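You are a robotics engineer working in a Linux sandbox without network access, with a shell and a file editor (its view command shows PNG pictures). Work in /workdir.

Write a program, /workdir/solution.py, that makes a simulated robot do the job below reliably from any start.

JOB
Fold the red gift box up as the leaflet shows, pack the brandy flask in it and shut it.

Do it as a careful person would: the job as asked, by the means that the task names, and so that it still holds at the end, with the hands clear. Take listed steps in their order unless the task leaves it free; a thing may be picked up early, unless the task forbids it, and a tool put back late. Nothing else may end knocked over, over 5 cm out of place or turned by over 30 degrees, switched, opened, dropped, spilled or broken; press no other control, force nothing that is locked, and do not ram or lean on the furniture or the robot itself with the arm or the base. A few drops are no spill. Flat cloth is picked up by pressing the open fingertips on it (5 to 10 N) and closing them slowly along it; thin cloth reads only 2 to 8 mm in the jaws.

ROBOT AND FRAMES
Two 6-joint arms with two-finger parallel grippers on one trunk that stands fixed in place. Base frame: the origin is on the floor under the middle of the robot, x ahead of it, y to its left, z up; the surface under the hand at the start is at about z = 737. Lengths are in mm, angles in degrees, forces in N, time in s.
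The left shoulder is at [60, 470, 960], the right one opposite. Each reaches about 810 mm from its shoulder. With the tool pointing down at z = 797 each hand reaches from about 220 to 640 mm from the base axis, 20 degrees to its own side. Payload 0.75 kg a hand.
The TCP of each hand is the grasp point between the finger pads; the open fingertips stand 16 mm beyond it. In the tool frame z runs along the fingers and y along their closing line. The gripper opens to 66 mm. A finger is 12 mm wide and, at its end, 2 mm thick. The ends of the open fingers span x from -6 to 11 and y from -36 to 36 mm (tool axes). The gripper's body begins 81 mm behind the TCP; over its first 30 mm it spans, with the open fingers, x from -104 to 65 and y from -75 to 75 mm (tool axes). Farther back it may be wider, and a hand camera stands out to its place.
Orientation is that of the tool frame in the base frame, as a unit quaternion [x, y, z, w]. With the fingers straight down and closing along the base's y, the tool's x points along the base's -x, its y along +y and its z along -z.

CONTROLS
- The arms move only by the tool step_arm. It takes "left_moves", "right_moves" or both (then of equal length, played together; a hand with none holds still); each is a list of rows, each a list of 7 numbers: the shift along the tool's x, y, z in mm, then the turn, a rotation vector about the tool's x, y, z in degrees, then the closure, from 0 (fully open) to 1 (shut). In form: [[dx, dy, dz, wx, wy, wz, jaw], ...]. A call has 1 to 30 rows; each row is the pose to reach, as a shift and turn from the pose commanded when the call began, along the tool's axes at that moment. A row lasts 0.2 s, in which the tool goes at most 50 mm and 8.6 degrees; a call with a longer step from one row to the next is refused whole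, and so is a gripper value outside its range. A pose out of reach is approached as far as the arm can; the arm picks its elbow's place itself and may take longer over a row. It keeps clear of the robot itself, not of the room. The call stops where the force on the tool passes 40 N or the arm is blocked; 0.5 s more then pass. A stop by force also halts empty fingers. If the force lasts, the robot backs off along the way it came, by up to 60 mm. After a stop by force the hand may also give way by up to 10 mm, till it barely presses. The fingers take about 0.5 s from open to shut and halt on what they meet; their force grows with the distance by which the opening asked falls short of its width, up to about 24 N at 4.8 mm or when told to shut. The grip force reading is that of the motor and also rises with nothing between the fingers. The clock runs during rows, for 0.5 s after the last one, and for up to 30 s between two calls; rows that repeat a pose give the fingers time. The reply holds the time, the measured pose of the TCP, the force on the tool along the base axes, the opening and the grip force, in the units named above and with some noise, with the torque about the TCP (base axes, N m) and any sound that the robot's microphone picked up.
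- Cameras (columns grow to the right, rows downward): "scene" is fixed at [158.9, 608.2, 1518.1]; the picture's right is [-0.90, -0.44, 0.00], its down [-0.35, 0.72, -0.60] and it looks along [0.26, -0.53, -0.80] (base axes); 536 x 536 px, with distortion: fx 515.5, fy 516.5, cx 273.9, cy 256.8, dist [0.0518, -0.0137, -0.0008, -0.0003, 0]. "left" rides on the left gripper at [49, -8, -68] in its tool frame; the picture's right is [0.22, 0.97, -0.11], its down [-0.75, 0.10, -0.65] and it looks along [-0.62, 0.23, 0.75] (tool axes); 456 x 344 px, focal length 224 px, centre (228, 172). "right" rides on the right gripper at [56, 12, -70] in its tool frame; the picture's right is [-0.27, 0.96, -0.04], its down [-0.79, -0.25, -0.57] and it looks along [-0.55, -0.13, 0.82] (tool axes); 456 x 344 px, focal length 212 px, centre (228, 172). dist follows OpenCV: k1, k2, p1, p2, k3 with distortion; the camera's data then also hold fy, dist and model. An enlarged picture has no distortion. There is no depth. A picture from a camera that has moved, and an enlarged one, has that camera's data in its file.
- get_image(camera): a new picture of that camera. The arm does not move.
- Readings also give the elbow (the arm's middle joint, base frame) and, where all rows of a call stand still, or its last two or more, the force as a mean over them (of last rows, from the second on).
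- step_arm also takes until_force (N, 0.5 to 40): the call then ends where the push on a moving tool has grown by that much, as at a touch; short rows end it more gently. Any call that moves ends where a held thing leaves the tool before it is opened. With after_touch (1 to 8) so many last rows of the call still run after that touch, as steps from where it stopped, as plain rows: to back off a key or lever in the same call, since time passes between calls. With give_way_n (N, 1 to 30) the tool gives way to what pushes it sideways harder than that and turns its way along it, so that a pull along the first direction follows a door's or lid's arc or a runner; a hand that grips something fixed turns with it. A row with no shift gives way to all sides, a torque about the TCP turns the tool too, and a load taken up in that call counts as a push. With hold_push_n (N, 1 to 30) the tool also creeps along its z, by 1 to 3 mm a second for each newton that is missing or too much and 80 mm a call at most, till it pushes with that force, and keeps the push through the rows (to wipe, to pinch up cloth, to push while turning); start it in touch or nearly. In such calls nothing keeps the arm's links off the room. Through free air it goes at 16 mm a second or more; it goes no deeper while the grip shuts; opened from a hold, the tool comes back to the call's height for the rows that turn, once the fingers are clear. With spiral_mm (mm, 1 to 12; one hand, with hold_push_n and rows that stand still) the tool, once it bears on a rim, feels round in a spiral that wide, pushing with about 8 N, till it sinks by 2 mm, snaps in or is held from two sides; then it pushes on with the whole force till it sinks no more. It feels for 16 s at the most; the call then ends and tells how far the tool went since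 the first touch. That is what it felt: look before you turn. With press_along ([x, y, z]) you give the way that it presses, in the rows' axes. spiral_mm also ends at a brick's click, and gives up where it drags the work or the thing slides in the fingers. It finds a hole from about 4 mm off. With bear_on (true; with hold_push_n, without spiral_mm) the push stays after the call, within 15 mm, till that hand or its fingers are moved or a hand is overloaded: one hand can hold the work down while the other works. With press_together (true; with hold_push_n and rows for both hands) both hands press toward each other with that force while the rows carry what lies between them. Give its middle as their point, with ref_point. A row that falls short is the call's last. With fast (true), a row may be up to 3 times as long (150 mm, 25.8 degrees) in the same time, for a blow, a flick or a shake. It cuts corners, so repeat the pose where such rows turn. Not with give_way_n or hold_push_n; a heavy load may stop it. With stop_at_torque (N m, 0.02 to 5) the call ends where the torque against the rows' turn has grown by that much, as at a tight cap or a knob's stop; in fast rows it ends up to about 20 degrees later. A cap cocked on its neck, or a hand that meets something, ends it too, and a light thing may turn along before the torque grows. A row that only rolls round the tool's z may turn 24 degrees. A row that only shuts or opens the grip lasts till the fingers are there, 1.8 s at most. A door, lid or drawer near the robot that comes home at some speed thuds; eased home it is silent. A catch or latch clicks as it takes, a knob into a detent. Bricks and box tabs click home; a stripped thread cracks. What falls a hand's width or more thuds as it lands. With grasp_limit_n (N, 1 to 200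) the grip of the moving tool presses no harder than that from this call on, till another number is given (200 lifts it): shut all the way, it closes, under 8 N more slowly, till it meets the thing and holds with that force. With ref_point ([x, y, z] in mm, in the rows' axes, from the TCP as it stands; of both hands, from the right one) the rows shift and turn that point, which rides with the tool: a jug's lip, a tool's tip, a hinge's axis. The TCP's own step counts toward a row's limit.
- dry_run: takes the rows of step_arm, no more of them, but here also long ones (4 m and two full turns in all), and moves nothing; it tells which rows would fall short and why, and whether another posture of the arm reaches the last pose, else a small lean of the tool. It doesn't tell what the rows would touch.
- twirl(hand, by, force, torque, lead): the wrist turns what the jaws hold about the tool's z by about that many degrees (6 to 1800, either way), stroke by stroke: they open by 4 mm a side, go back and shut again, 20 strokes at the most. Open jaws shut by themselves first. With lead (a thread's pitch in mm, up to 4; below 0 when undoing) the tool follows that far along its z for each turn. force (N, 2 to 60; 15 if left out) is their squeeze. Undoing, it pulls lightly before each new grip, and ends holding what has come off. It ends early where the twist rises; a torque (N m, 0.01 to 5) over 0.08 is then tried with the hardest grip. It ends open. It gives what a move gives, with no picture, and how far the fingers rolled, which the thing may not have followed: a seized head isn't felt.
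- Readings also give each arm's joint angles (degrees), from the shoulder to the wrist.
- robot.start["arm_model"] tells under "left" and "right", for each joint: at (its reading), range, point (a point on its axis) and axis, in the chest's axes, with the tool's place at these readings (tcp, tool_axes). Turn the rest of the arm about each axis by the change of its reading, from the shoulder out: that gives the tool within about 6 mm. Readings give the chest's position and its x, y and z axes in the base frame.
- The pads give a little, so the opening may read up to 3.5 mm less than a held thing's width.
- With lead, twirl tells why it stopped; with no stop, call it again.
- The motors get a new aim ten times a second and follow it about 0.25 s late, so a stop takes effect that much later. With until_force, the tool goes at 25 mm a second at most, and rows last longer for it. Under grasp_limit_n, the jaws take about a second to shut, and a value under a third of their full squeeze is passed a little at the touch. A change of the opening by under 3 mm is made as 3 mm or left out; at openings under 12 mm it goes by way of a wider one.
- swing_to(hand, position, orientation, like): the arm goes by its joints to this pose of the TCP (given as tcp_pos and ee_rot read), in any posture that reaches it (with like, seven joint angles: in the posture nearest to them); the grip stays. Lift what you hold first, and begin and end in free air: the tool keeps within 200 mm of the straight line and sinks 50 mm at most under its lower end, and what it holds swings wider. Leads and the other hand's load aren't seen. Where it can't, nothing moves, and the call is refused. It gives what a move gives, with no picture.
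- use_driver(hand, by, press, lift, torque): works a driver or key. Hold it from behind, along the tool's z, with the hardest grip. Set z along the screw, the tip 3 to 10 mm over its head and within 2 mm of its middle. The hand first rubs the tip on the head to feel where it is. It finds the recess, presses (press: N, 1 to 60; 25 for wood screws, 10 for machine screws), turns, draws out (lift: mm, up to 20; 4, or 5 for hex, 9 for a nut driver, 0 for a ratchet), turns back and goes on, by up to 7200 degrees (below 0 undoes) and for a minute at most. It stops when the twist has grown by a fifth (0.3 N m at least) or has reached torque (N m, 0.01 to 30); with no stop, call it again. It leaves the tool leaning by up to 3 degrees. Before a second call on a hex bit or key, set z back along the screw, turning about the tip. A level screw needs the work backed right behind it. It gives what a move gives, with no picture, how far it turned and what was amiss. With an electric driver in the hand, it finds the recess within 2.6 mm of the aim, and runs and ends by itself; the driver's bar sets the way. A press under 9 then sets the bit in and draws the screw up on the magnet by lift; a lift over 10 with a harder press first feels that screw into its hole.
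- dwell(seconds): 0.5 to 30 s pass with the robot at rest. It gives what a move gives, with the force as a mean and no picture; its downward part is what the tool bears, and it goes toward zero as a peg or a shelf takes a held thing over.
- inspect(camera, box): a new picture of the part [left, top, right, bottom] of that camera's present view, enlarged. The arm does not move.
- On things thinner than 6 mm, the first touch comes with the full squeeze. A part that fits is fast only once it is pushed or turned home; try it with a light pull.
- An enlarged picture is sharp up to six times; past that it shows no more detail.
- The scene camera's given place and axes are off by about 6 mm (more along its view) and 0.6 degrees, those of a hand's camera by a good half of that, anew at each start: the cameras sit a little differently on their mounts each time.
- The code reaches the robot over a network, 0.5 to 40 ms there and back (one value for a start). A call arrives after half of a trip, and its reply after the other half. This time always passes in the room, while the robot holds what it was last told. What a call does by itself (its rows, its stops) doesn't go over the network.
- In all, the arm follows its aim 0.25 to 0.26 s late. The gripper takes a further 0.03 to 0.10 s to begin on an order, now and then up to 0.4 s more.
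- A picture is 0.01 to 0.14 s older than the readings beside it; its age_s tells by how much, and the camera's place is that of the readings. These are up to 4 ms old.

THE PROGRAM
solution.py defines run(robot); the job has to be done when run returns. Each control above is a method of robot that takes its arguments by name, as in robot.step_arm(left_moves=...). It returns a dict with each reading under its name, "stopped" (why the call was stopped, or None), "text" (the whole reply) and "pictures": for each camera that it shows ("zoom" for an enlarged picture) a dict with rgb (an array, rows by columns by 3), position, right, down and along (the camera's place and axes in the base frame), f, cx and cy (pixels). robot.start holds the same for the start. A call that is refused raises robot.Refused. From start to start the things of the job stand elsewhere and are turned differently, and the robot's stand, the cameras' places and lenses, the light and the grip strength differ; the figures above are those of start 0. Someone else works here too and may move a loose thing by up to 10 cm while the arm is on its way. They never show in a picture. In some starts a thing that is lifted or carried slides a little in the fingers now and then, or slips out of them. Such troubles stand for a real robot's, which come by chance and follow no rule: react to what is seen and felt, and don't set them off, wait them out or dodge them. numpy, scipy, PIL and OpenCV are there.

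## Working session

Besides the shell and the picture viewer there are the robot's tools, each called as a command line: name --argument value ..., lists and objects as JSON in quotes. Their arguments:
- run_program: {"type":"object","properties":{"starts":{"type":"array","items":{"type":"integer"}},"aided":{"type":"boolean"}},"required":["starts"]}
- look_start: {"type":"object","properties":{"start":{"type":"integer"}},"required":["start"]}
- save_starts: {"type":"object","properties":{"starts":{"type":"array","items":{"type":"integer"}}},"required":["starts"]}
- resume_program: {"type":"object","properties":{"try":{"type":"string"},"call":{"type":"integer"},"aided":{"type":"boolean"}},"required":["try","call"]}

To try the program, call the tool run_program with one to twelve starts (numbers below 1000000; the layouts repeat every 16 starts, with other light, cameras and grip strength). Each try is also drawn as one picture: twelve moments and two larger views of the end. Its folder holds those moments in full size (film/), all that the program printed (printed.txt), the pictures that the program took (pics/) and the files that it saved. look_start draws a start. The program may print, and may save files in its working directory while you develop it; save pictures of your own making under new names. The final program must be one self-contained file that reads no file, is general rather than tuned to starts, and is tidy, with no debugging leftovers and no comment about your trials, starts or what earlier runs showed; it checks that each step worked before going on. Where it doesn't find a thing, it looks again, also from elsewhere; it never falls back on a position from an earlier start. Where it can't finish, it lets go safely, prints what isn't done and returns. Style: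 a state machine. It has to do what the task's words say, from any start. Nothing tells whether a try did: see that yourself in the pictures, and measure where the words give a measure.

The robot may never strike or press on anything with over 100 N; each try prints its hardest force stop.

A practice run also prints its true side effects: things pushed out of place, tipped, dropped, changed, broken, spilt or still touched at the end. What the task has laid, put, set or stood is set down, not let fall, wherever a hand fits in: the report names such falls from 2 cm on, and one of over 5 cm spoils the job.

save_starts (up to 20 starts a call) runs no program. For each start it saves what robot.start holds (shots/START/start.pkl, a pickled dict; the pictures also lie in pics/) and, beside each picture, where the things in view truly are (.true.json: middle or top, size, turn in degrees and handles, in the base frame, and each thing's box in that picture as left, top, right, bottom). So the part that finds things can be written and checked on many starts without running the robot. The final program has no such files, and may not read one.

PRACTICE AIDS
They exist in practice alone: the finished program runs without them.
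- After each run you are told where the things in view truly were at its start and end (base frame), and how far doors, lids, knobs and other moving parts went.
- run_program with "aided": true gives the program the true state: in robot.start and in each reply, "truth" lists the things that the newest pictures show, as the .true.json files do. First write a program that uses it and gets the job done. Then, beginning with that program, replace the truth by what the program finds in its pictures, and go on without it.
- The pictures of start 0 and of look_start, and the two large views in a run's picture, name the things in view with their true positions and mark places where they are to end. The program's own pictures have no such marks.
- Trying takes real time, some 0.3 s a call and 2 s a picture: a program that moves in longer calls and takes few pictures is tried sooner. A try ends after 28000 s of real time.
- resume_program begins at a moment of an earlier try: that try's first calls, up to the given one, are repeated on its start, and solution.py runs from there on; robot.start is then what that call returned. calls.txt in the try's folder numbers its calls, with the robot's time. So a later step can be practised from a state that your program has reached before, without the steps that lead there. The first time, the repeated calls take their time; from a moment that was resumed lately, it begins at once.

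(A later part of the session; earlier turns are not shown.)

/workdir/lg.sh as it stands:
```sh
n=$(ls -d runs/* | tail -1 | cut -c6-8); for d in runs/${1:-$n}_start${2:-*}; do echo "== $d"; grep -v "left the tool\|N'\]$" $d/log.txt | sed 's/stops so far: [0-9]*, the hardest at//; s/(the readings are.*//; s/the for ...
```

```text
truly, parts that move: red gift box right front ear turns from 90 (shut) to 0 (open) degrees: -0 at the start, -0 to 149.9 on the way, 89.5 at the end; red gift box left outer wall turns from 90 (shut) to 0 (open) degrees: -0 at the start, -6.9 to 14.7 on the way, 0.4 at the end; red gift box left wall top turns from 90 (shut) to 0 (open) degrees: -0 at the start, -4.5 to 13.1 on the way, -0.1 at the end; red gift box left back ear turns from 90 (shut) to 0 (open) degrees: 0 at the start, -3.5 to 147 on the way, 86.2 at the end; red gift box right inner wall turns from 90 (shut) to 0 (open) degrees: -0 at the start, -0 to 122.9 on the way, 96.6 at the end; red gift box left inner wall turns from 90 (shut) to 0 (open) degrees: -0 at the start, -0 to 36.2 on the way, 14.6 at the end; red gift box right wall top turns from 90 (shut) to 0 (open) degrees: -0 at the start, -3.4 to 127.5 on the way, 82.6 at the end; red gift box left front ear turns from 90 (shut) to 0 (open) degrees: -0 at the start, -0 to 148.8 on the way, 87.4 at the end
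fold the right side: the box was not recognised
fold the right side: the box was not recognised
fold the right side: the box was not recognised

start 13: the program ran to its end; ended at 1404 s after 611 calls; force stops 0; side effects: none; picture: runs/076_start13/film.png
truly, at the start (base frame, mm): red gift box middle [325.0, 136.0, 743.0], turned -106.0 degrees; brandy flask middle [273.0, -199.0, 754.0], turned 48.0 degrees; red gift box inside top [329.0, 135.0, 744.0], turned -106.0 degrees; red gift box right inner wall middle [277.0, -33.0, 743.0], turned to 0.0 degrees (shut 90.0, open 0.0); red gift box right wall top middle [285.0, -6.0, 743.0], turned to -0.0 degrees (shut 90.0, open 0.0); red gift box right back ear middle [367.0, 10.0, 743.0], turned to 0.0 degrees (shut 90.0, open 0.0); red gift box right outer wall middle [293.0, 23.0, 743.0], turned to -0.0 degrees (shut 90.0, open 0.0); red gift box right lid wing middle [445.0, -1.0, 743.0], turned to 0.0 degrees (shut 90.0, open 0.0); red gift box right front ear middle [223.0, 50.0, 743.0], turned to -0.0 degrees (shut 90.0, open 0.0); red gift box left outer wall middle [357.0, 249.0, 743.0], turned to -0.0 degrees (shut 90.0, open 0.0); red gift box left wall top middle [365.0, 278.0, 743.0], turned to -0.0 degrees (shut 90.0, open 0.0); red gift box left front ear middle [283.0, 262.0, 743.0], turned to -0.0 degrees (shut 90.0, open 0.0); red gift box left inner wall middle [373.0, 305.0, 743.0], turned to 0.0 degrees (shut 90.0, open 0.0); red gift box back wall middle [399.0, 115.0, 743.0], turned to -0.0 degrees (shut 90.0, open 0.0); red gift box left back ear middle [427.0, 222.0, 743.0], turned to 0.0 degrees (shut 90.0, open 0.0); red gift box lid middle [471.0, 95.0,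 743.0], turned to -0.0 degrees (shut 90.0, open 0.0)
truly, at the end (base frame, mm): red gift box middle [323.0, 16.0, 743.0], turned -96.0 degrees; red gift box inside top [327.0, 16.0, 744.0], turned -96.0 degrees; red gift box right wall top middle [314.0, -72.0, 795.0], turned to 92.4 degrees (shut 90.0, open 0.0); red gift box right outer wall middle [313.0, -75.0, 769.0], turned to 89.5 degrees (shut 90.0, open 0.0); red gift box right lid wing middle [314.0, -64.0, 774.0], turned to 88.7 degrees (shut 90.0, open 0.0); red gift box right inner wall middle [314.0, -68.0, 769.0], turned to 86.8 degrees (shut 90.0, open 0.0); red gift box right front ear middle [285.0, -69.0, 768.0], turned to 89.4 degrees (shut 90.0, open 0.0); red gift box right back ear middle [342.0, -75.0, 767.0], turned to 89.4 degrees (shut 90.0, open 0.0); red gift box lid middle [323.0, 16.0, 792.0], turned to 91.3 degrees (shut 90.0, open 0.0); red gift box front wall middle [272.0, 22.0, 769.0], turned to 89.0 degrees (shut 90.0, open 0.0); red gift box tuck flap middle [275.0, 21.0, 768.0], turned to 88.2 degrees (shut 90.0, open 0.0); red gift box back wall middle [372.0, 11.0, 769.0], turned to 91.4 degrees (shut 90.0, open 0.0); red gift box left wall top middle [332.0, 104.0, 795.0], turned to 95.6 degrees (shut 90.0, open 0.0); red gift box left lid wing middle [331.0, 97.0, 774.0], turned to 88.7 degrees (shut 90.0, open 0.0); red gift box left inner wall middle [332.0, 101.0, 769.0], turned to 83.6 degrees (shut 90.0, open 0.0); red gift box left back ear middle [360.0, 101.0, 767.0], turned to 89.4 degrees (shut 90.0, open 0.0)
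truly, parts that move: red gift box right inner wall turns from 90 (shut) to 0 (open) degrees: 0 at the start, -0.1 to 121.2 on the way, 86.8 at the end; red gift box right wall top turns from 90 (shut) to 0 (open) degrees: -0 at the start, -2.4 to 121.1 on the way, 92.4 at the end; red gift box right back ear turns from 90 (shut) to 0 (open) degrees: 0 at the start, -3.9 to 149.4 on the way, 89.4 at the end; red gift box right outer wall turns from 90 (shut) to 0 (open) degrees: -0 at the start, -2 to 90.5 on the way, 89.5 at the end; red gift box right lid wing turns from 90 (shut) to 0 (open) degrees: 0 at the start, -0.8 to 108.7 on the way, 88.7 at the end; red gift box right front ear turns from 90 (shut) to 0 (open) degrees: -0 at the start, -0 to 154.5 on the way, 89.4 at the end; red gift box left outer wall turns from 90 (shut) to 0 (open) degrees: -0 at the start, -11.5 to 90.5 on the way, 89.5 at the end; red gift box left wall top turns from 90 (shut) to 0 (open) degrees: -0 at the start, -0 to 133.7 on the way, 95.6 at the end
fold the right side: the right side wall did not click home

start 14: the program ran to its end; ended at 1074 s after 425 calls; force stops 0; side effects: none; picture: runs/076_start14/film.png
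truly, at the start (base frame, mm): red gift box middle [366.0, 102.0, 748.0], turned -89.0 degrees; brandy flask middle [475.0, -140.0, 759.0], turned 167.0 degrees; red gift box inside top [370.0, 102.0, 749.0], turned -89.0 degrees; red gift box left outer wall middle [363.0, 223.0, 748.0], turned to -0.0 degrees (shut 90.0, open 0.0); red gift box left wall top middle [363.0, 253.0, 748.0], turned to -0.0 degrees (shut 90.0, open 0.0); red gift box left back ear middle [442.0, 218.0, 748.0], turned to 0.0 degrees (shut 90.0, open 0.0); red gift box left front ear middle [285.0, 214.0, 748.0], turned to -0.0 degrees (shut 90.0, open 0.0); red gift box left inner wall middle [362.0, 283.0, 748.0], turned to -0.0 degrees (shut 90.0, open 0.0); red gift box back wall middle [446.0, 104.0, 748.0], turned to -0.0 degrees (shut 90.0, open 0.0); red gift box front wall middle [286.0, 101.0, 748.0], turned to 0.0 degrees (shut 90.0, open 0.0); red gift box left lid wing middle [523.0, 208.0, 748.0], turned to 0.0 degrees (shut 90.0, open 0.0); red gift box right front ear middle [290.0, -13.0, 748.0], turned to -0.0 degrees (shut 90.0, open 0.0); red gift box right inner wall middle [370.0, -78.0, 748.0], turned to 0.0 degrees (shut 90.0, open 0.0); red gift box lid middle [524.0, 106.0, 748.0], turned to -0.0 degrees (shut 90.0, open 0.0); red gift box right wall top middle [369.0, -49.0, 748.0], turned to -0.0 degrees (shut 90.0, open 0.0); red gift box right outer wall middle [368.0, -19.0, 748.0], turned to -0.0 degrees (shut 90.0, open 0.0)
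truly, at the end (base frame, mm): red gift box middle [368.0, 24.0, 748.0], turned -94.0 degrees; brandy flask middle [523.0, -337.0, 759.0], turned -103.0 degrees; red gift box inside top [372.0, 24.0, 749.0], turned -94.0 degrees; red gift box right lid wing middle [434.0, -83.0, 852.0], turned to 0.8 degrees (shut 90.0, open 0.0); red gift box right wall top middle [360.0, -103.0, 793.0], turned to 31.5 degrees (shut 90.0, open 0.0); red gift box right inner wall middle [361.0, -81.0, 809.0], turned to 68.5 degrees (shut 90.0, open 0.0); red gift box right outer wall middle [361.0, -87.0, 769.0], turned to 51.7 degrees (shut 90.0, open 0.0); red gift box right front ear middle [310.0, -64.0, 782.0], turned to 88.8 degrees (shut 90.0, open 0.0); red gift box right back ear middle [399.0, -70.0, 778.0], turned to 87.3 degrees (shut 90.0, open 0.0)
truly, parts that move: red gift box left outer wall turns from 90 (shut) to 0 (open) degrees: -0 at the start, -8.1 to 14.5 on the way, 0.3 at the end; red gift box left wall top turns from 90 (shut) to 0 (open) degrees: -0 at the start, -0.4 to 18 on the way, 4.4 at the end; red gift box left back ear turns from 90 (shut) to 0 (open) degrees: 0 at the start, -3.8 to 155.4 on the way, 91 at the end; red gift box left front ear turns from 90 (shut) to 0 (open) degrees: -0 at the start, -0 to 162.6 on the way, 95.6 at the end; red gift box left inner wall turns from 90 (shut) to 0 (open) degrees: -0 at the start, -0 to 20.9 on the way, 6 at the end; red gift box back wall turns from 90 (shut) to 0 (open) degrees: -0 at the start, -0 to 137.1 on the way, 76.3 at the end; red gift box front wall turns from 90 (shut) to 0 (open) degrees: 0 at the start, 0 to 92.6 on the way, 50 at the end; red gift box left lid wing turns from 90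 (shut) to 0 (open) degrees: 0 at the start, 0 to 0 on the way, 0 at the end
fold the right side: the right inner wall did not roll over
fold the right side: the right side wall did not click home
fold the right side: the right side wall did not click home

start 15: the program ran to its end; ended at 1340 s after 621 calls; force stops 0; side effects: none; picture: runs/076_start15/film.png
truly, at the start (base frame, mm): red gift box middle [325.0, 116.0, 741.0], turned -86.0 degrees; brandy flask middle [440.0, -109.0, 752.0], turned -63.0 degrees; red gift box inside top [329.0, 116.0, 742.0], turned -86.0 degrees; red gift box left back ear middle [387.0, 233.0, 741.0], turned to 0.0 degrees (shut 90.0, open 0.0); red gift box left outer wall middle [317.0, 233.0, 741.0], turned to -0.0 degrees (shut 90.0, open 0.0); red gift box left wall top middle [315.0, 259.0, 741.0], turned to 0.0 degrees (shut 90.0, open 0.0); red gift box left inner wall middle [313.0, 283.0, 741.0], turned to 0.0 degrees (shut 90.0, open 0.0); red gift box right inner wall middle [338.0, -52.0, 741.0], turned to 0.0 degrees (shut 90.0, open 0.0); red gift box right wall top middle [336.0, -27.0, 741.0], turned to 0.0 degrees (shut 90.0, open 0.0); red gift box left lid wing middle [460.0, 225.0, 741.0], turned to 0.0 degrees (shut 90.0, open 0.0); red gift box left front ear middle [247.0, 223.0, 741.0], turned to -0.0 degrees (shut 90.0, open 0.0); red gift box right outer wall middle [334.0, -2.0, 741.0], turned to -0.0 degrees (shut 90.0, open 0.0); red gift box back wall middle [397.0, 121.0, 741.0], turned to -0.0 degrees (shut 90.0, open 0.0); red gift box right back ear middle [404.0, 8.0, 741.0], turned to 0.0 degrees (shut 90.0, open 0.0); red gift box right front ear middle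 [263.0, -2.0, 741.0], turned to -0.0 degrees (shut 90.0, open 0.0); red gift box lid middle [466.0, 126.0, 741.0], turned to -0.0 degrees (shut 90.0, open 0.0)
truly, at the end (base frame, mm): red gift box middle [327.0, 63.0, 741.0], turned -81.0 degrees; brandy flask middle [327.0, 58.0, 755.0], turned -83.0 degrees; red gift box inside top [331.0, 63.0, 742.0], turned -81.0 degrees; red gift box right wall top middle [342.0, -28.0, 785.0], turned to 94.5 degrees (shut 90.0, open 0.0); red gift box right front ear middle [314.0, -33.0, 762.0], turned to 89.4 degrees (shut 90.0, open 0.0); red gift box right outer wall middle [342.0, -32.0, 763.0], turned to 89.4 degrees (shut 90.0, open 0.0); red gift box right lid wing middle [341.0, -21.0, 768.0], turned to 88.1 degrees (shut 90.0, open 0.0); red gift box right inner wall middle [341.0, -25.0, 763.0], turned to 84.9 degrees (shut 90.0, open 0.0); red gift box right back ear middle [369.0, -24.0, 761.0], turned to 89.4 degrees (shut 90.0, open 0.0); red gift box lid middle [328.0, 63.0, 783.0], turned to 91.5 degrees (shut 90.0, open 0.0); red gift box front wall middle [278.0, 55.0, 763.0], turned to 89.2 degrees (shut 90.0, open 0.0); red gift box tuck flap middle [281.0, 55.0, 762.0], turned to 87.9 degrees (shut 90.0, open 0.0); red gift box back wall middle [375.0, 70.0, 763.0], turned to 91.3 degrees (shut 90.0, open 0.0); red gift box left wall top middle [313.0, 154.0, 785.0], turned to 95.2 degrees (shut 90.0, open 0.0); red gift box left lid wing middle [315.0, 146.0, 768.0], turned to 88.3 degrees (shut 90.0, open 0.0); red gift box left inner wall middle [313.0, 150.0, 763.0], turned to 83.9 degrees (shut 90.0, open 0.0)
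truly, parts that move: red gift box left back ear turns from 90 (shut) to 0 (open) degrees: 0 at the start, -4.4 to 142.1 on the way, 89.4 at the end; red gift box left outer wall turns from 90 (shut) to 0 (open) degrees: -0 at the start, -8.4 to 90.5 on the way, 89.4 at the end; red gift box left wall top turns from 90 (shut) to 0 (open) degrees: 0 at the start, -2.4 to 134.7 on the way, 95.2 at the end; red gift box left inner wall turns from 90 (shut) to 0 (open) degrees: 0 at the start, -0.3 to 96.6 on the way, 83.9 at the end; red gift box right inner wall turns from 90 (shut) to 0 (open) degrees: 0 at the start, 0 to 121.1 on the way, 84.9 at the end; red gift box right wall top turns from 90 (shut) to 0 (open) degrees: 0 at the start, -1.6 to 132.2 on the way, 94.5 at the end; red gift box left lid wing turns from 90 (shut) to 0 (open) degrees: 0 at the start, -1.8 to 138 on the way, 88.3 at the end; red gift box left front ear turns from 90 (shut) to 0 (open) degrees: -0 at the start, -0 to 159.8 on the way, 89.4 at the end
shut the lid: a pose was out of reach
```

```bash
cd /workdir && wc -l src/*.py && bash lg.sh 076 3; bash lg.sh 076 14
```

```text
  195 src/a_kin.py
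  157 src/b_model.py
  210 src/c_motion.py
  356 src/d_vision.py
  137 src/e_look.py
  421 src/f_fold.py
  150 src/g_plan.py
  336 src/h_job.py
 1962 total
== runs/076_start3
#0 things; box [278. 200. 742.] 15 [176. 106.  54.] flask (array([450.,   2.]), 10) leaf [620. 215.] 6 edge 215
#85 table; #103 table; #104 blank;    look0 NO FIT
#120 blank; #162 walls; #206 ears; #243 ears; #283 side;   TROUBLE 298 ['<lambda>', 'fold_side', 'latch_side'] the right inner wall did not roll over
   look14 NO FIT
   look15 NO FIT
   look16 NO FIT
#326 side;    look17 NO FIT
   look18 err [182   7] [-2. -1. -0.] ri:95/62 rbe:93/89
   look19 err [148   5] [-2.  0. -0.] ro:38/33 ri:94/62
  TROUBLE 382 ['<lambda>', 'fold_side'] the right side wall did not click home
   look20 NO FIT
   look21 NO FIT
   look22 NO FIT
#411 side;    look23 NO FIT
   look24 NO FIT
   look25 err [122   3] [-2. -3. -1.] ri:106/71 ro:59/52 rbe:91/87
   look26 err [139   6] [-2. -0. -0.] ri:106/71 ro:57/51 rbe:91/87
  TROUBLE 475 ['<lambda>', 'fold_side'] the right side wall did not click home
   look27 NO FIT
   look28 NO FIT
   look29 err [80  2] [-2.  2. -0.] ri:106/71 ro:62/52 tuck:7/1
#502 side; 
== runs/076_start14
#0 things; box [370.  99. 745.] 0 [189. 106.  54.] flask (array([ 475., -148.]), 170) leaf [630. 250.] 8 edge 235
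#85 table; #103 table; #104 blank; #145 walls; #186 ears; #223 ears; #263 side;   TROUBLE 278 ['<lambda>', 'fold_side', 'latch_side'] the right inner wall did not roll over
   look12 err [123  33] [-11.  -1.   3.] ri:96/68 rfe:106/89 ro:30/41 rbe:102/91 lid:14/7 front:67/50 back:67/76 lw:-13/0 lfe:91/96 lbe:58/91
#293 side;    look13 err [91  6] [-0. -0.  0.] lbe:45/91
   look14 err [115   4] [-0.  1.  0.] rfe:110/89 rbe:102/90 ri:83/68
  TROUBLE 342 ['<lambda>', 'fold_side'] the right side wall did not click home
   look15 NO FIT
   look16 err [153   7] [-0. -0. -1.] ri:87/68 rbe:99/88 lfe:100/96
#362 side;    look17 err [93  7] [-0. -1. -1.] ri:92/68
   look18 err [104  17] [-1.  1. -0.] rfe:109/89 ri:80/68 rbe:92/88
  TROUBLE 411 ['<lambda>', 'fold_side'] the right side wall did not click home
   look19 err [110  33] [-11.  -3.   4.] rfe:108/89 tuck:-6/1 lid:12/6 front:66/50 back:70/76 lw:-18/0 lfe:86/96 lbe:52/91
#425 side; 
```

```bash
cd /workdir && cat src/h_job.py
```

```text
# ---------------------------------------------------------------- the job

class Job(Planner):
    """The states of the job.  Each does its step, checks it and returns the name of the next state."""

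    def __init__(self, robot):
        super().__init__(robot)
        self.state = next(iter(STATES))
        self.visits = dict.fromkeys(STATES, 0)
        self.rolling = None       # where the flat blank is rolled
        self.holder = None        # the hand that holds the front wall
        self.put_down = None      # how to get rid of what the hands carry

    def require(self, crease, low, high):
        if not low <= self.box.angles[crease] <= high:
            raise Trouble(f'the {crease} crease stands at {self.box.angles[crease]:.0f} degrees')

    def require_unmoved(self, before):
        if norm(self.box.origin - before.origin) > 15 or abs(self.box.yaw - before.yaw) > 8:
            raise Trouble('the box has been moved')

    def hold(self, hand, press=10):
        """Have this hand, or none, hold the box down by its front wall."""
        if self.holder not in (hand, None):
            self.leave_front_wall(self.holder, 20 if self.box.angles['right inner'] > 60 else 40)
            self.rest(self.holder)
            self.holder = None
        if hand is None:
            return
        fresh = self.holder is None
        if fresh:
            self.look(hand, {'front': 50} if 'front' in self.loose else {})
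            self.take_front_wall(hand, self.work_place(False))
            self.holder = hand
        height = self.lower_tip(hand)[2] - 2.5
        self.go(hand, [self.wall_grip(91, height, 3), self.wall_grip(91, height, press)])
        if fresh:
            self.look(OTHER[hand])

    def flask_lies_at(self, place):
        return self.flask and norm(self.flask.origin - place.origin) < 15 and abs(wrap(self.flask.yaw - place.yaw)) < 12

    def pick_flask(self, grip):
        """Come down on the flask, unless it has been moved meanwhile; tell whether it is in the hand."""
        hand, planned = grip.hand, self.flask
        self.look_at_flask(hand)
        if self.flask_lies_at(planned):
            planned = self.flask
            self.rig.travel(**{hand: raised(backed(flask_way(planned, grip, OPEN), 60), 70)})
            self.rig.go(hand, [raised(backed(flask_way(planned, grip, OPEN), 12), 20)], 15)
            self.rig.settle(hand)
            if grip.tilt < 30:
                self.glance_at_flask(hand)
            if self.flask_lies_at(planned):
                way = flask_way(self.flask, grip, OPEN)
                self.rig.go(hand, [raised(way, 20), way], 6)
                self.rig.grip(hand, 50, 40, 0, 0)
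                if 47 < self.rig.gap(hand) < 59 and self.rig.now(hand).tip[2] < way.tip[2] + 6:
                    self.rig.arms[hand].loaded, self.flask = True, None
                    self.put_down = partial(self.set_flask_down, hand, way)
                    self.carry_flask(hand, [raised(self.rig.aim(hand), 16)])
                    return True
                self.rig.grip(hand, OPEN, OPEN, OPEN)
            self.rig.go(hand, [raised(backed(self.rig.aim(hand), 50), 60)], 15)
            self.flask = self.flask or planned
            self.look_at_flask(hand)
        self.rest(hand)
        return False

    def carry_flask(self, hand, ways):
        self.rig.go(hand, [way._replace(push=2 * UP) for way in ways], 12)
        if self.rig.gap(hand) < 40:
            raise Trouble('the flask slipped out of the fingers')

    def set_flask_down(self, hand, way, gap=OPEN):
        if self.rig.gap(hand) > 40:
            above = raised(way, max(self.rig.aim(hand).tip[2] - way.tip[2], 6))
            self.carry_flask(hand, [above._replace(gap=0)])
            self.rig.go(hand, [raised(way, 6)._replace(gap=0, push=2 * UP), way._replace(gap=0, push=-UP)], 6)
        self.rig.arms[hand].loaded, self.put_down = False, None
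        self.rig.grip(hand, gap, gap, gap)

    def seek_flask(self):
        self.flask = self.flask or find_flask(self.look_round(), self.box.origin[2])
        if self.flask is None:
            raise Trouble('the flask was not found')

    def flask_is_packed(self):
        if self.flask is None:
            return False
        return (np.abs(self.box.local('left', flask_points(self.flask))[:, :2]) < self.box.halves[1::-1] + 4).all()

    def move_flask_aside(self):
        grip, place = self.parking_move()
        if self.pick_flask(grip):
            goal = flask_way(place, grip, 0)
            self.carry_flask(grip.hand, [raised(goal, 16)])
            self.set_flask_down(grip.hand, goal)
            self.flask = place
            self.rig.go(grip.hand, [raised(backed(flask_way(place, grip, OPEN), 40), 80)], 15)
            self.rest(grip.hand)

    def take_flap(self, hand):
        """Pin the blank with the other hand, see that it has stayed, and pinch its side flap."""
        other, before = OTHER[hand], self.box
        self.press_down(other, self.pin_spot(self.box, other)[0])
        self.look(hand)
        self.require_unmoved(before)
        self.pinch_flap(hand)
        self.withdraw(other)
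        self.rig.go(other, [backed(raised(self.rig.aim(other), 50), 70)], 15)

    def nudge_blank(self):
        hand, ways = self.nudge_route()
        self.rig.travel(**{hand: raised(ways[0], 90)})
        self.rig.go(hand, [raised(ways[0], 12)], 15)
        self.rig.go(hand, ways, 6)
        self.rig.go(hand, [raised(blend(ways[-1], ways[-2], .4), 4), raised(ways[-2], 90)._replace(push=0 * UP)])
        self.look(hand)
        self.rest(hand)

    def lift_off(self, hand):
        """Open the fingers and draw them out, but not toward the robot's frame if that is near."""
        if self.rig.arms[hand].gap < max(12, self.rig.gap(hand) - 3):
            self.rig.grip(hand, *[min(self.rig.gap(hand) + 16, OPEN)] * 3)
        aim = self.rig.aim(hand)._replace(push=0 * UP)
        least = aim.tip + [15 - beam_distance(hand_points(*aim[:3])), -np.inf, 0]
        ways = backed(raised(aim, 15), 45), backed(raised(aim, 70), 90)
        self.rig.go(hand, [way._replace(tip=np.maximum(way.tip, least)) for way in ways])

    def let_go(self):
        """Put down what is carried, open the fingers and take both hands away."""
        with suppress(Trouble):
            if self.put_down:
                self.put_down()
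        for hand in sorted(HANDS, key=lambda hand: hand == self.holder):
            self.rig.arms[hand].loaded = False
            low = self.rig.now(hand).tip[2] < TABLE_Z + 190
            for step in (self.withdraw, self.lift_off) * int(low) + (self.rest,):
                with suppress(Trouble):
                    step(hand)
        self.holder = self.put_down = None

    def advance(self):
        """Run the present state; after any trouble, let go and take stock before it is tried again."""
        self.visits[self.state] += 1
        try:
            self.state = STATES[self.state](self)
        except Trouble as trouble:
            print(f'{self.state}: {trouble}')
            self.let_go()
            with suppress(Trouble):
                if self.box:
                    hand = 'left' if self.box.origin[1] > 100 else 'right'
                    self.look(hand, {crease: self.box.angles[crease] for crease in self.loose})
                    self.rest(hand)

    # ------------------------------------------------------------ states

    def find_things(self):
        self.survey()
        self.rolling = self.work_place(True)
        return 'clear the table'

    def clear_table(self):
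        self.seek_flask()
        if self.flask_room(self.flask) > 0 and self.packing_grip(self.flask)[0] > 5:
            return 'fetch the blank'
        self.move_flask_aside()
        return 'clear the table'

    def fetch_blank(self):
        hand = max(HANDS, key=lambda hand: self.scoop_ease(self.box, hand))
        if self.scoop_ease(self.box, hand) < 8:
            self.nudge_blank()
            return 'fetch the blank'
        self.take_flap(hand)
        self.rest(OTHER[hand])
        self.slide_blank(hand, self.slide_route(hand))
        self.look(hand, {hand + ' outer': 7, hand + ' inner': 8})
        return 'raise the long walls'

    def raise_long_walls(self):
        if norm(self.box.origin - self.rolling.origin) > 35 or abs(self.box.yaw) > 8:
            return 'fetch the blank'
        first = min(HANDS, key=self.box.flap_lift)
        self.take_flap(first)
        self.pinch_flap(OTHER[first])
        self.box = self.box.moved(*self.rolling.origin[:2], 0)
        self.loose = [crease for crease in CREASES if not crease.endswith('top')]
        self.put_down = partial(self.lay_blank, self.work_place(False))
        self.roll_blank()
        self.put_down()
        self.put_down = None
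        self.rest('left')
        self.look('right', {'front': 42, 'back': 75, 'lid': 2, 'left inner': 10, 'right inner': 10})
        self.require('front', 25, 100)
        self.require('back', 60, 100)
        return 'fold the left ears'

    def fold_ears(self, hand):
        for end, ear in ((-1, hand + ' front ear'), (1, hand + ' back ear')):
            for _ in range(3):
                if self.box.angles[ear] < 74:
                    self.hold(OTHER[hand])
                    self.wipe_ear(hand, end)
                    self.look(hand, {ear: 88})
            self.require(ear, 70, 120)
        return 'fold the right ears' if hand == 'left' else 'fold the right side'

    def fold_side(self, hand):
        self.hold(OTHER[hand])
        locked = ['front', 'back', *(f'{hand} {crease}' for crease in ('outer', 'top', 'inner', 'front ear', 'back ear'))]
        if self.box.angles[hand + ' outer'] < 70:
            self.rig.heard = ''
            if self.box.angles[hand + ' inner'] < 55:
                self.kink_side(hand)
                self.box = self.box.folded({hand + ' outer': 20, hand + ' inner': 80})
            self.raise_side(hand)
        elif 'click' not in self.rig.heard:
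            self.straddle_side(hand)
        if 'click' not in self.rig.heard:
            self.roll_side(hand)
            self.latch_side(hand)
        if 'click' not in self.rig.heard:
            raise Trouble(f'the {hand} side wall did not click home')
        self.box = self.box.folded(dict.fromkeys(locked, 90))
        self.look(hand, {hand + ' outer': 90})
        self.require(hand + ' outer', 70, 110)
        self.press_home(hand)
        self.box = self.box.folded(dict.fromkeys(locked, 90))
        self.loose = [crease for crease in self.loose if crease not in locked]
        return 'fold the left side' if hand == 'right' else 'fold the tuck'

    def crease_tuck(self):
        self.hold('right', 15)
        self.look('left')
        self.fold_tuck('left')
        self.look('left', {'lid': -33, 'tuck': 72})
        self.require('lid', -50, -20)
        self.require('tuck', 55, 100)
        return 'fold the left wing'

    def crease_wing(self, hand):
        self.hold(OTHER[hand], 15)
        self.twist_wing(hand)
        self.look(hand, {hand + ' wing': 58})
        self.require(hand + ' wing', 42, 90)
        return 'fold the right wing' if hand == 'left' else 'pack the flask'

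    def pack_flask(self):
        self.hold(None)
        self.seek_flask()
        if self.flask_is_packed():
            return 'guide the wings in'
        ease, grip = self.packing_grip(self.flask)
        if ease < 0:
            self.move_flask_aside()
        elif self.pick_flask(grip):
            def over(x, y, z, gap=0):
                place = Place(self.box.origin + self.box.side_axes('right') @ [x, y, CARD + z], self.box.yaw + 90 - grip.flip)
                return flask_way(place, grip, gap)

            h = self.box.size[2]
            self.carry_flask('right', [over(-25, 240, 16)])
            self.put_down = partial(self.set_flask_down, 'right', over(-25, 240, -CARD))
            self.look('left')
            self.rest('left')
            self.carry_flask('right', [over(-25, 200, h + 22), over(-25, 0, h + 22), over(-8, 0, h + 5)])
            self.rig.settle('right')
            self.carry_flask('right', [over(0, 0, 12)])
            self.set_flask_down('right', over(1, 0, 0), 60)
            self.rig.go('right', [over(-8, 0, h + 10, 60)])
            self.flask = Place(self.box.origin, self.box.yaw + 90 - grip.flip)
            self.glance_at_flask('right')
            self.rig.go('right', [over(-40, 30, 100, 60), over(-40, 200, 130, 60)], 15)
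        return 'pack the flask'

    def tuck_wings(self):
        self.look('right')
        self.guide_wings()
        self.require('lid', 44, 70)
        self.set_lid()
        self.rest('left')
        self.look('right', {'lid': 46, 'left wing': 86, 'right wing': 86})
        self.require('lid', 36, 95)
        return 'shut the lid'

    def shut_box(self):
        if self.box.angles['lid'] < 36:
            return 'guide the wings in'
        hand = max(HANDS, key=lambda hand: self.ease(hand, *(self.box.way(hand, *self.astride(lid)) for lid in (50, 64, 76))))
        self.back_up(OTHER[hand])
        self.look(hand)
        self.ready(hand, tool(-90, 22, 180), 30, (-40, 120, 170))
        if self.box.angles['lid'] < 68:
            self.insert_tuck(hand)
        self.press_lid(hand)
        self.withdraw(OTHER[hand], (15, 15, 20), (10, 150, 80))
        self.rest(*HANDS)
        self.box = self.box.folded({'tuck': 88, 'left wing': 88, 'right wing': 88})
        self.look('right', {'lid': 90})
        self.require('lid', 88, 100)
        return None


STATES = {'find the things': Job.find_things,
          'clear the table': Job.clear_table,
          'fetch the blank': Job.fetch_blank,
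          'raise the long walls': Job.raise_long_walls,
          'fold the left ears': lambda job: job.fold_ears('left'),
          'fold the right ears': lambda job: job.fold_ears('right'),
          'fold the right side': lambda job: job.fold_side('right'),
          'fold the left side': lambda job: job.fold_side('left'),
          'fold the tuck': Job.crease_tuck,
          'fold the left wing': lambda job: job.crease_wing('left'),
          'fold the right wing': lambda job: job.crease_wing('right'),
          'pack the flask': Job.pack_flask,
          'guide the wings in': Job.tuck_wings,
          'shut the lid': Job.shut_box}

MOST_VISITS = 7


def run(robot):
    job = Job(robot)
    try:
        while job.state and job.visits[job.state] < MOST_VISITS:
            job.advance()
    finally:
        job.let_go()
    if job.state:
        names = list(STATES)
        print('Not done:', ', '.join(names[names.index(job.state):]))
    else:
        print('The flask is packed and the box is shut.')
```

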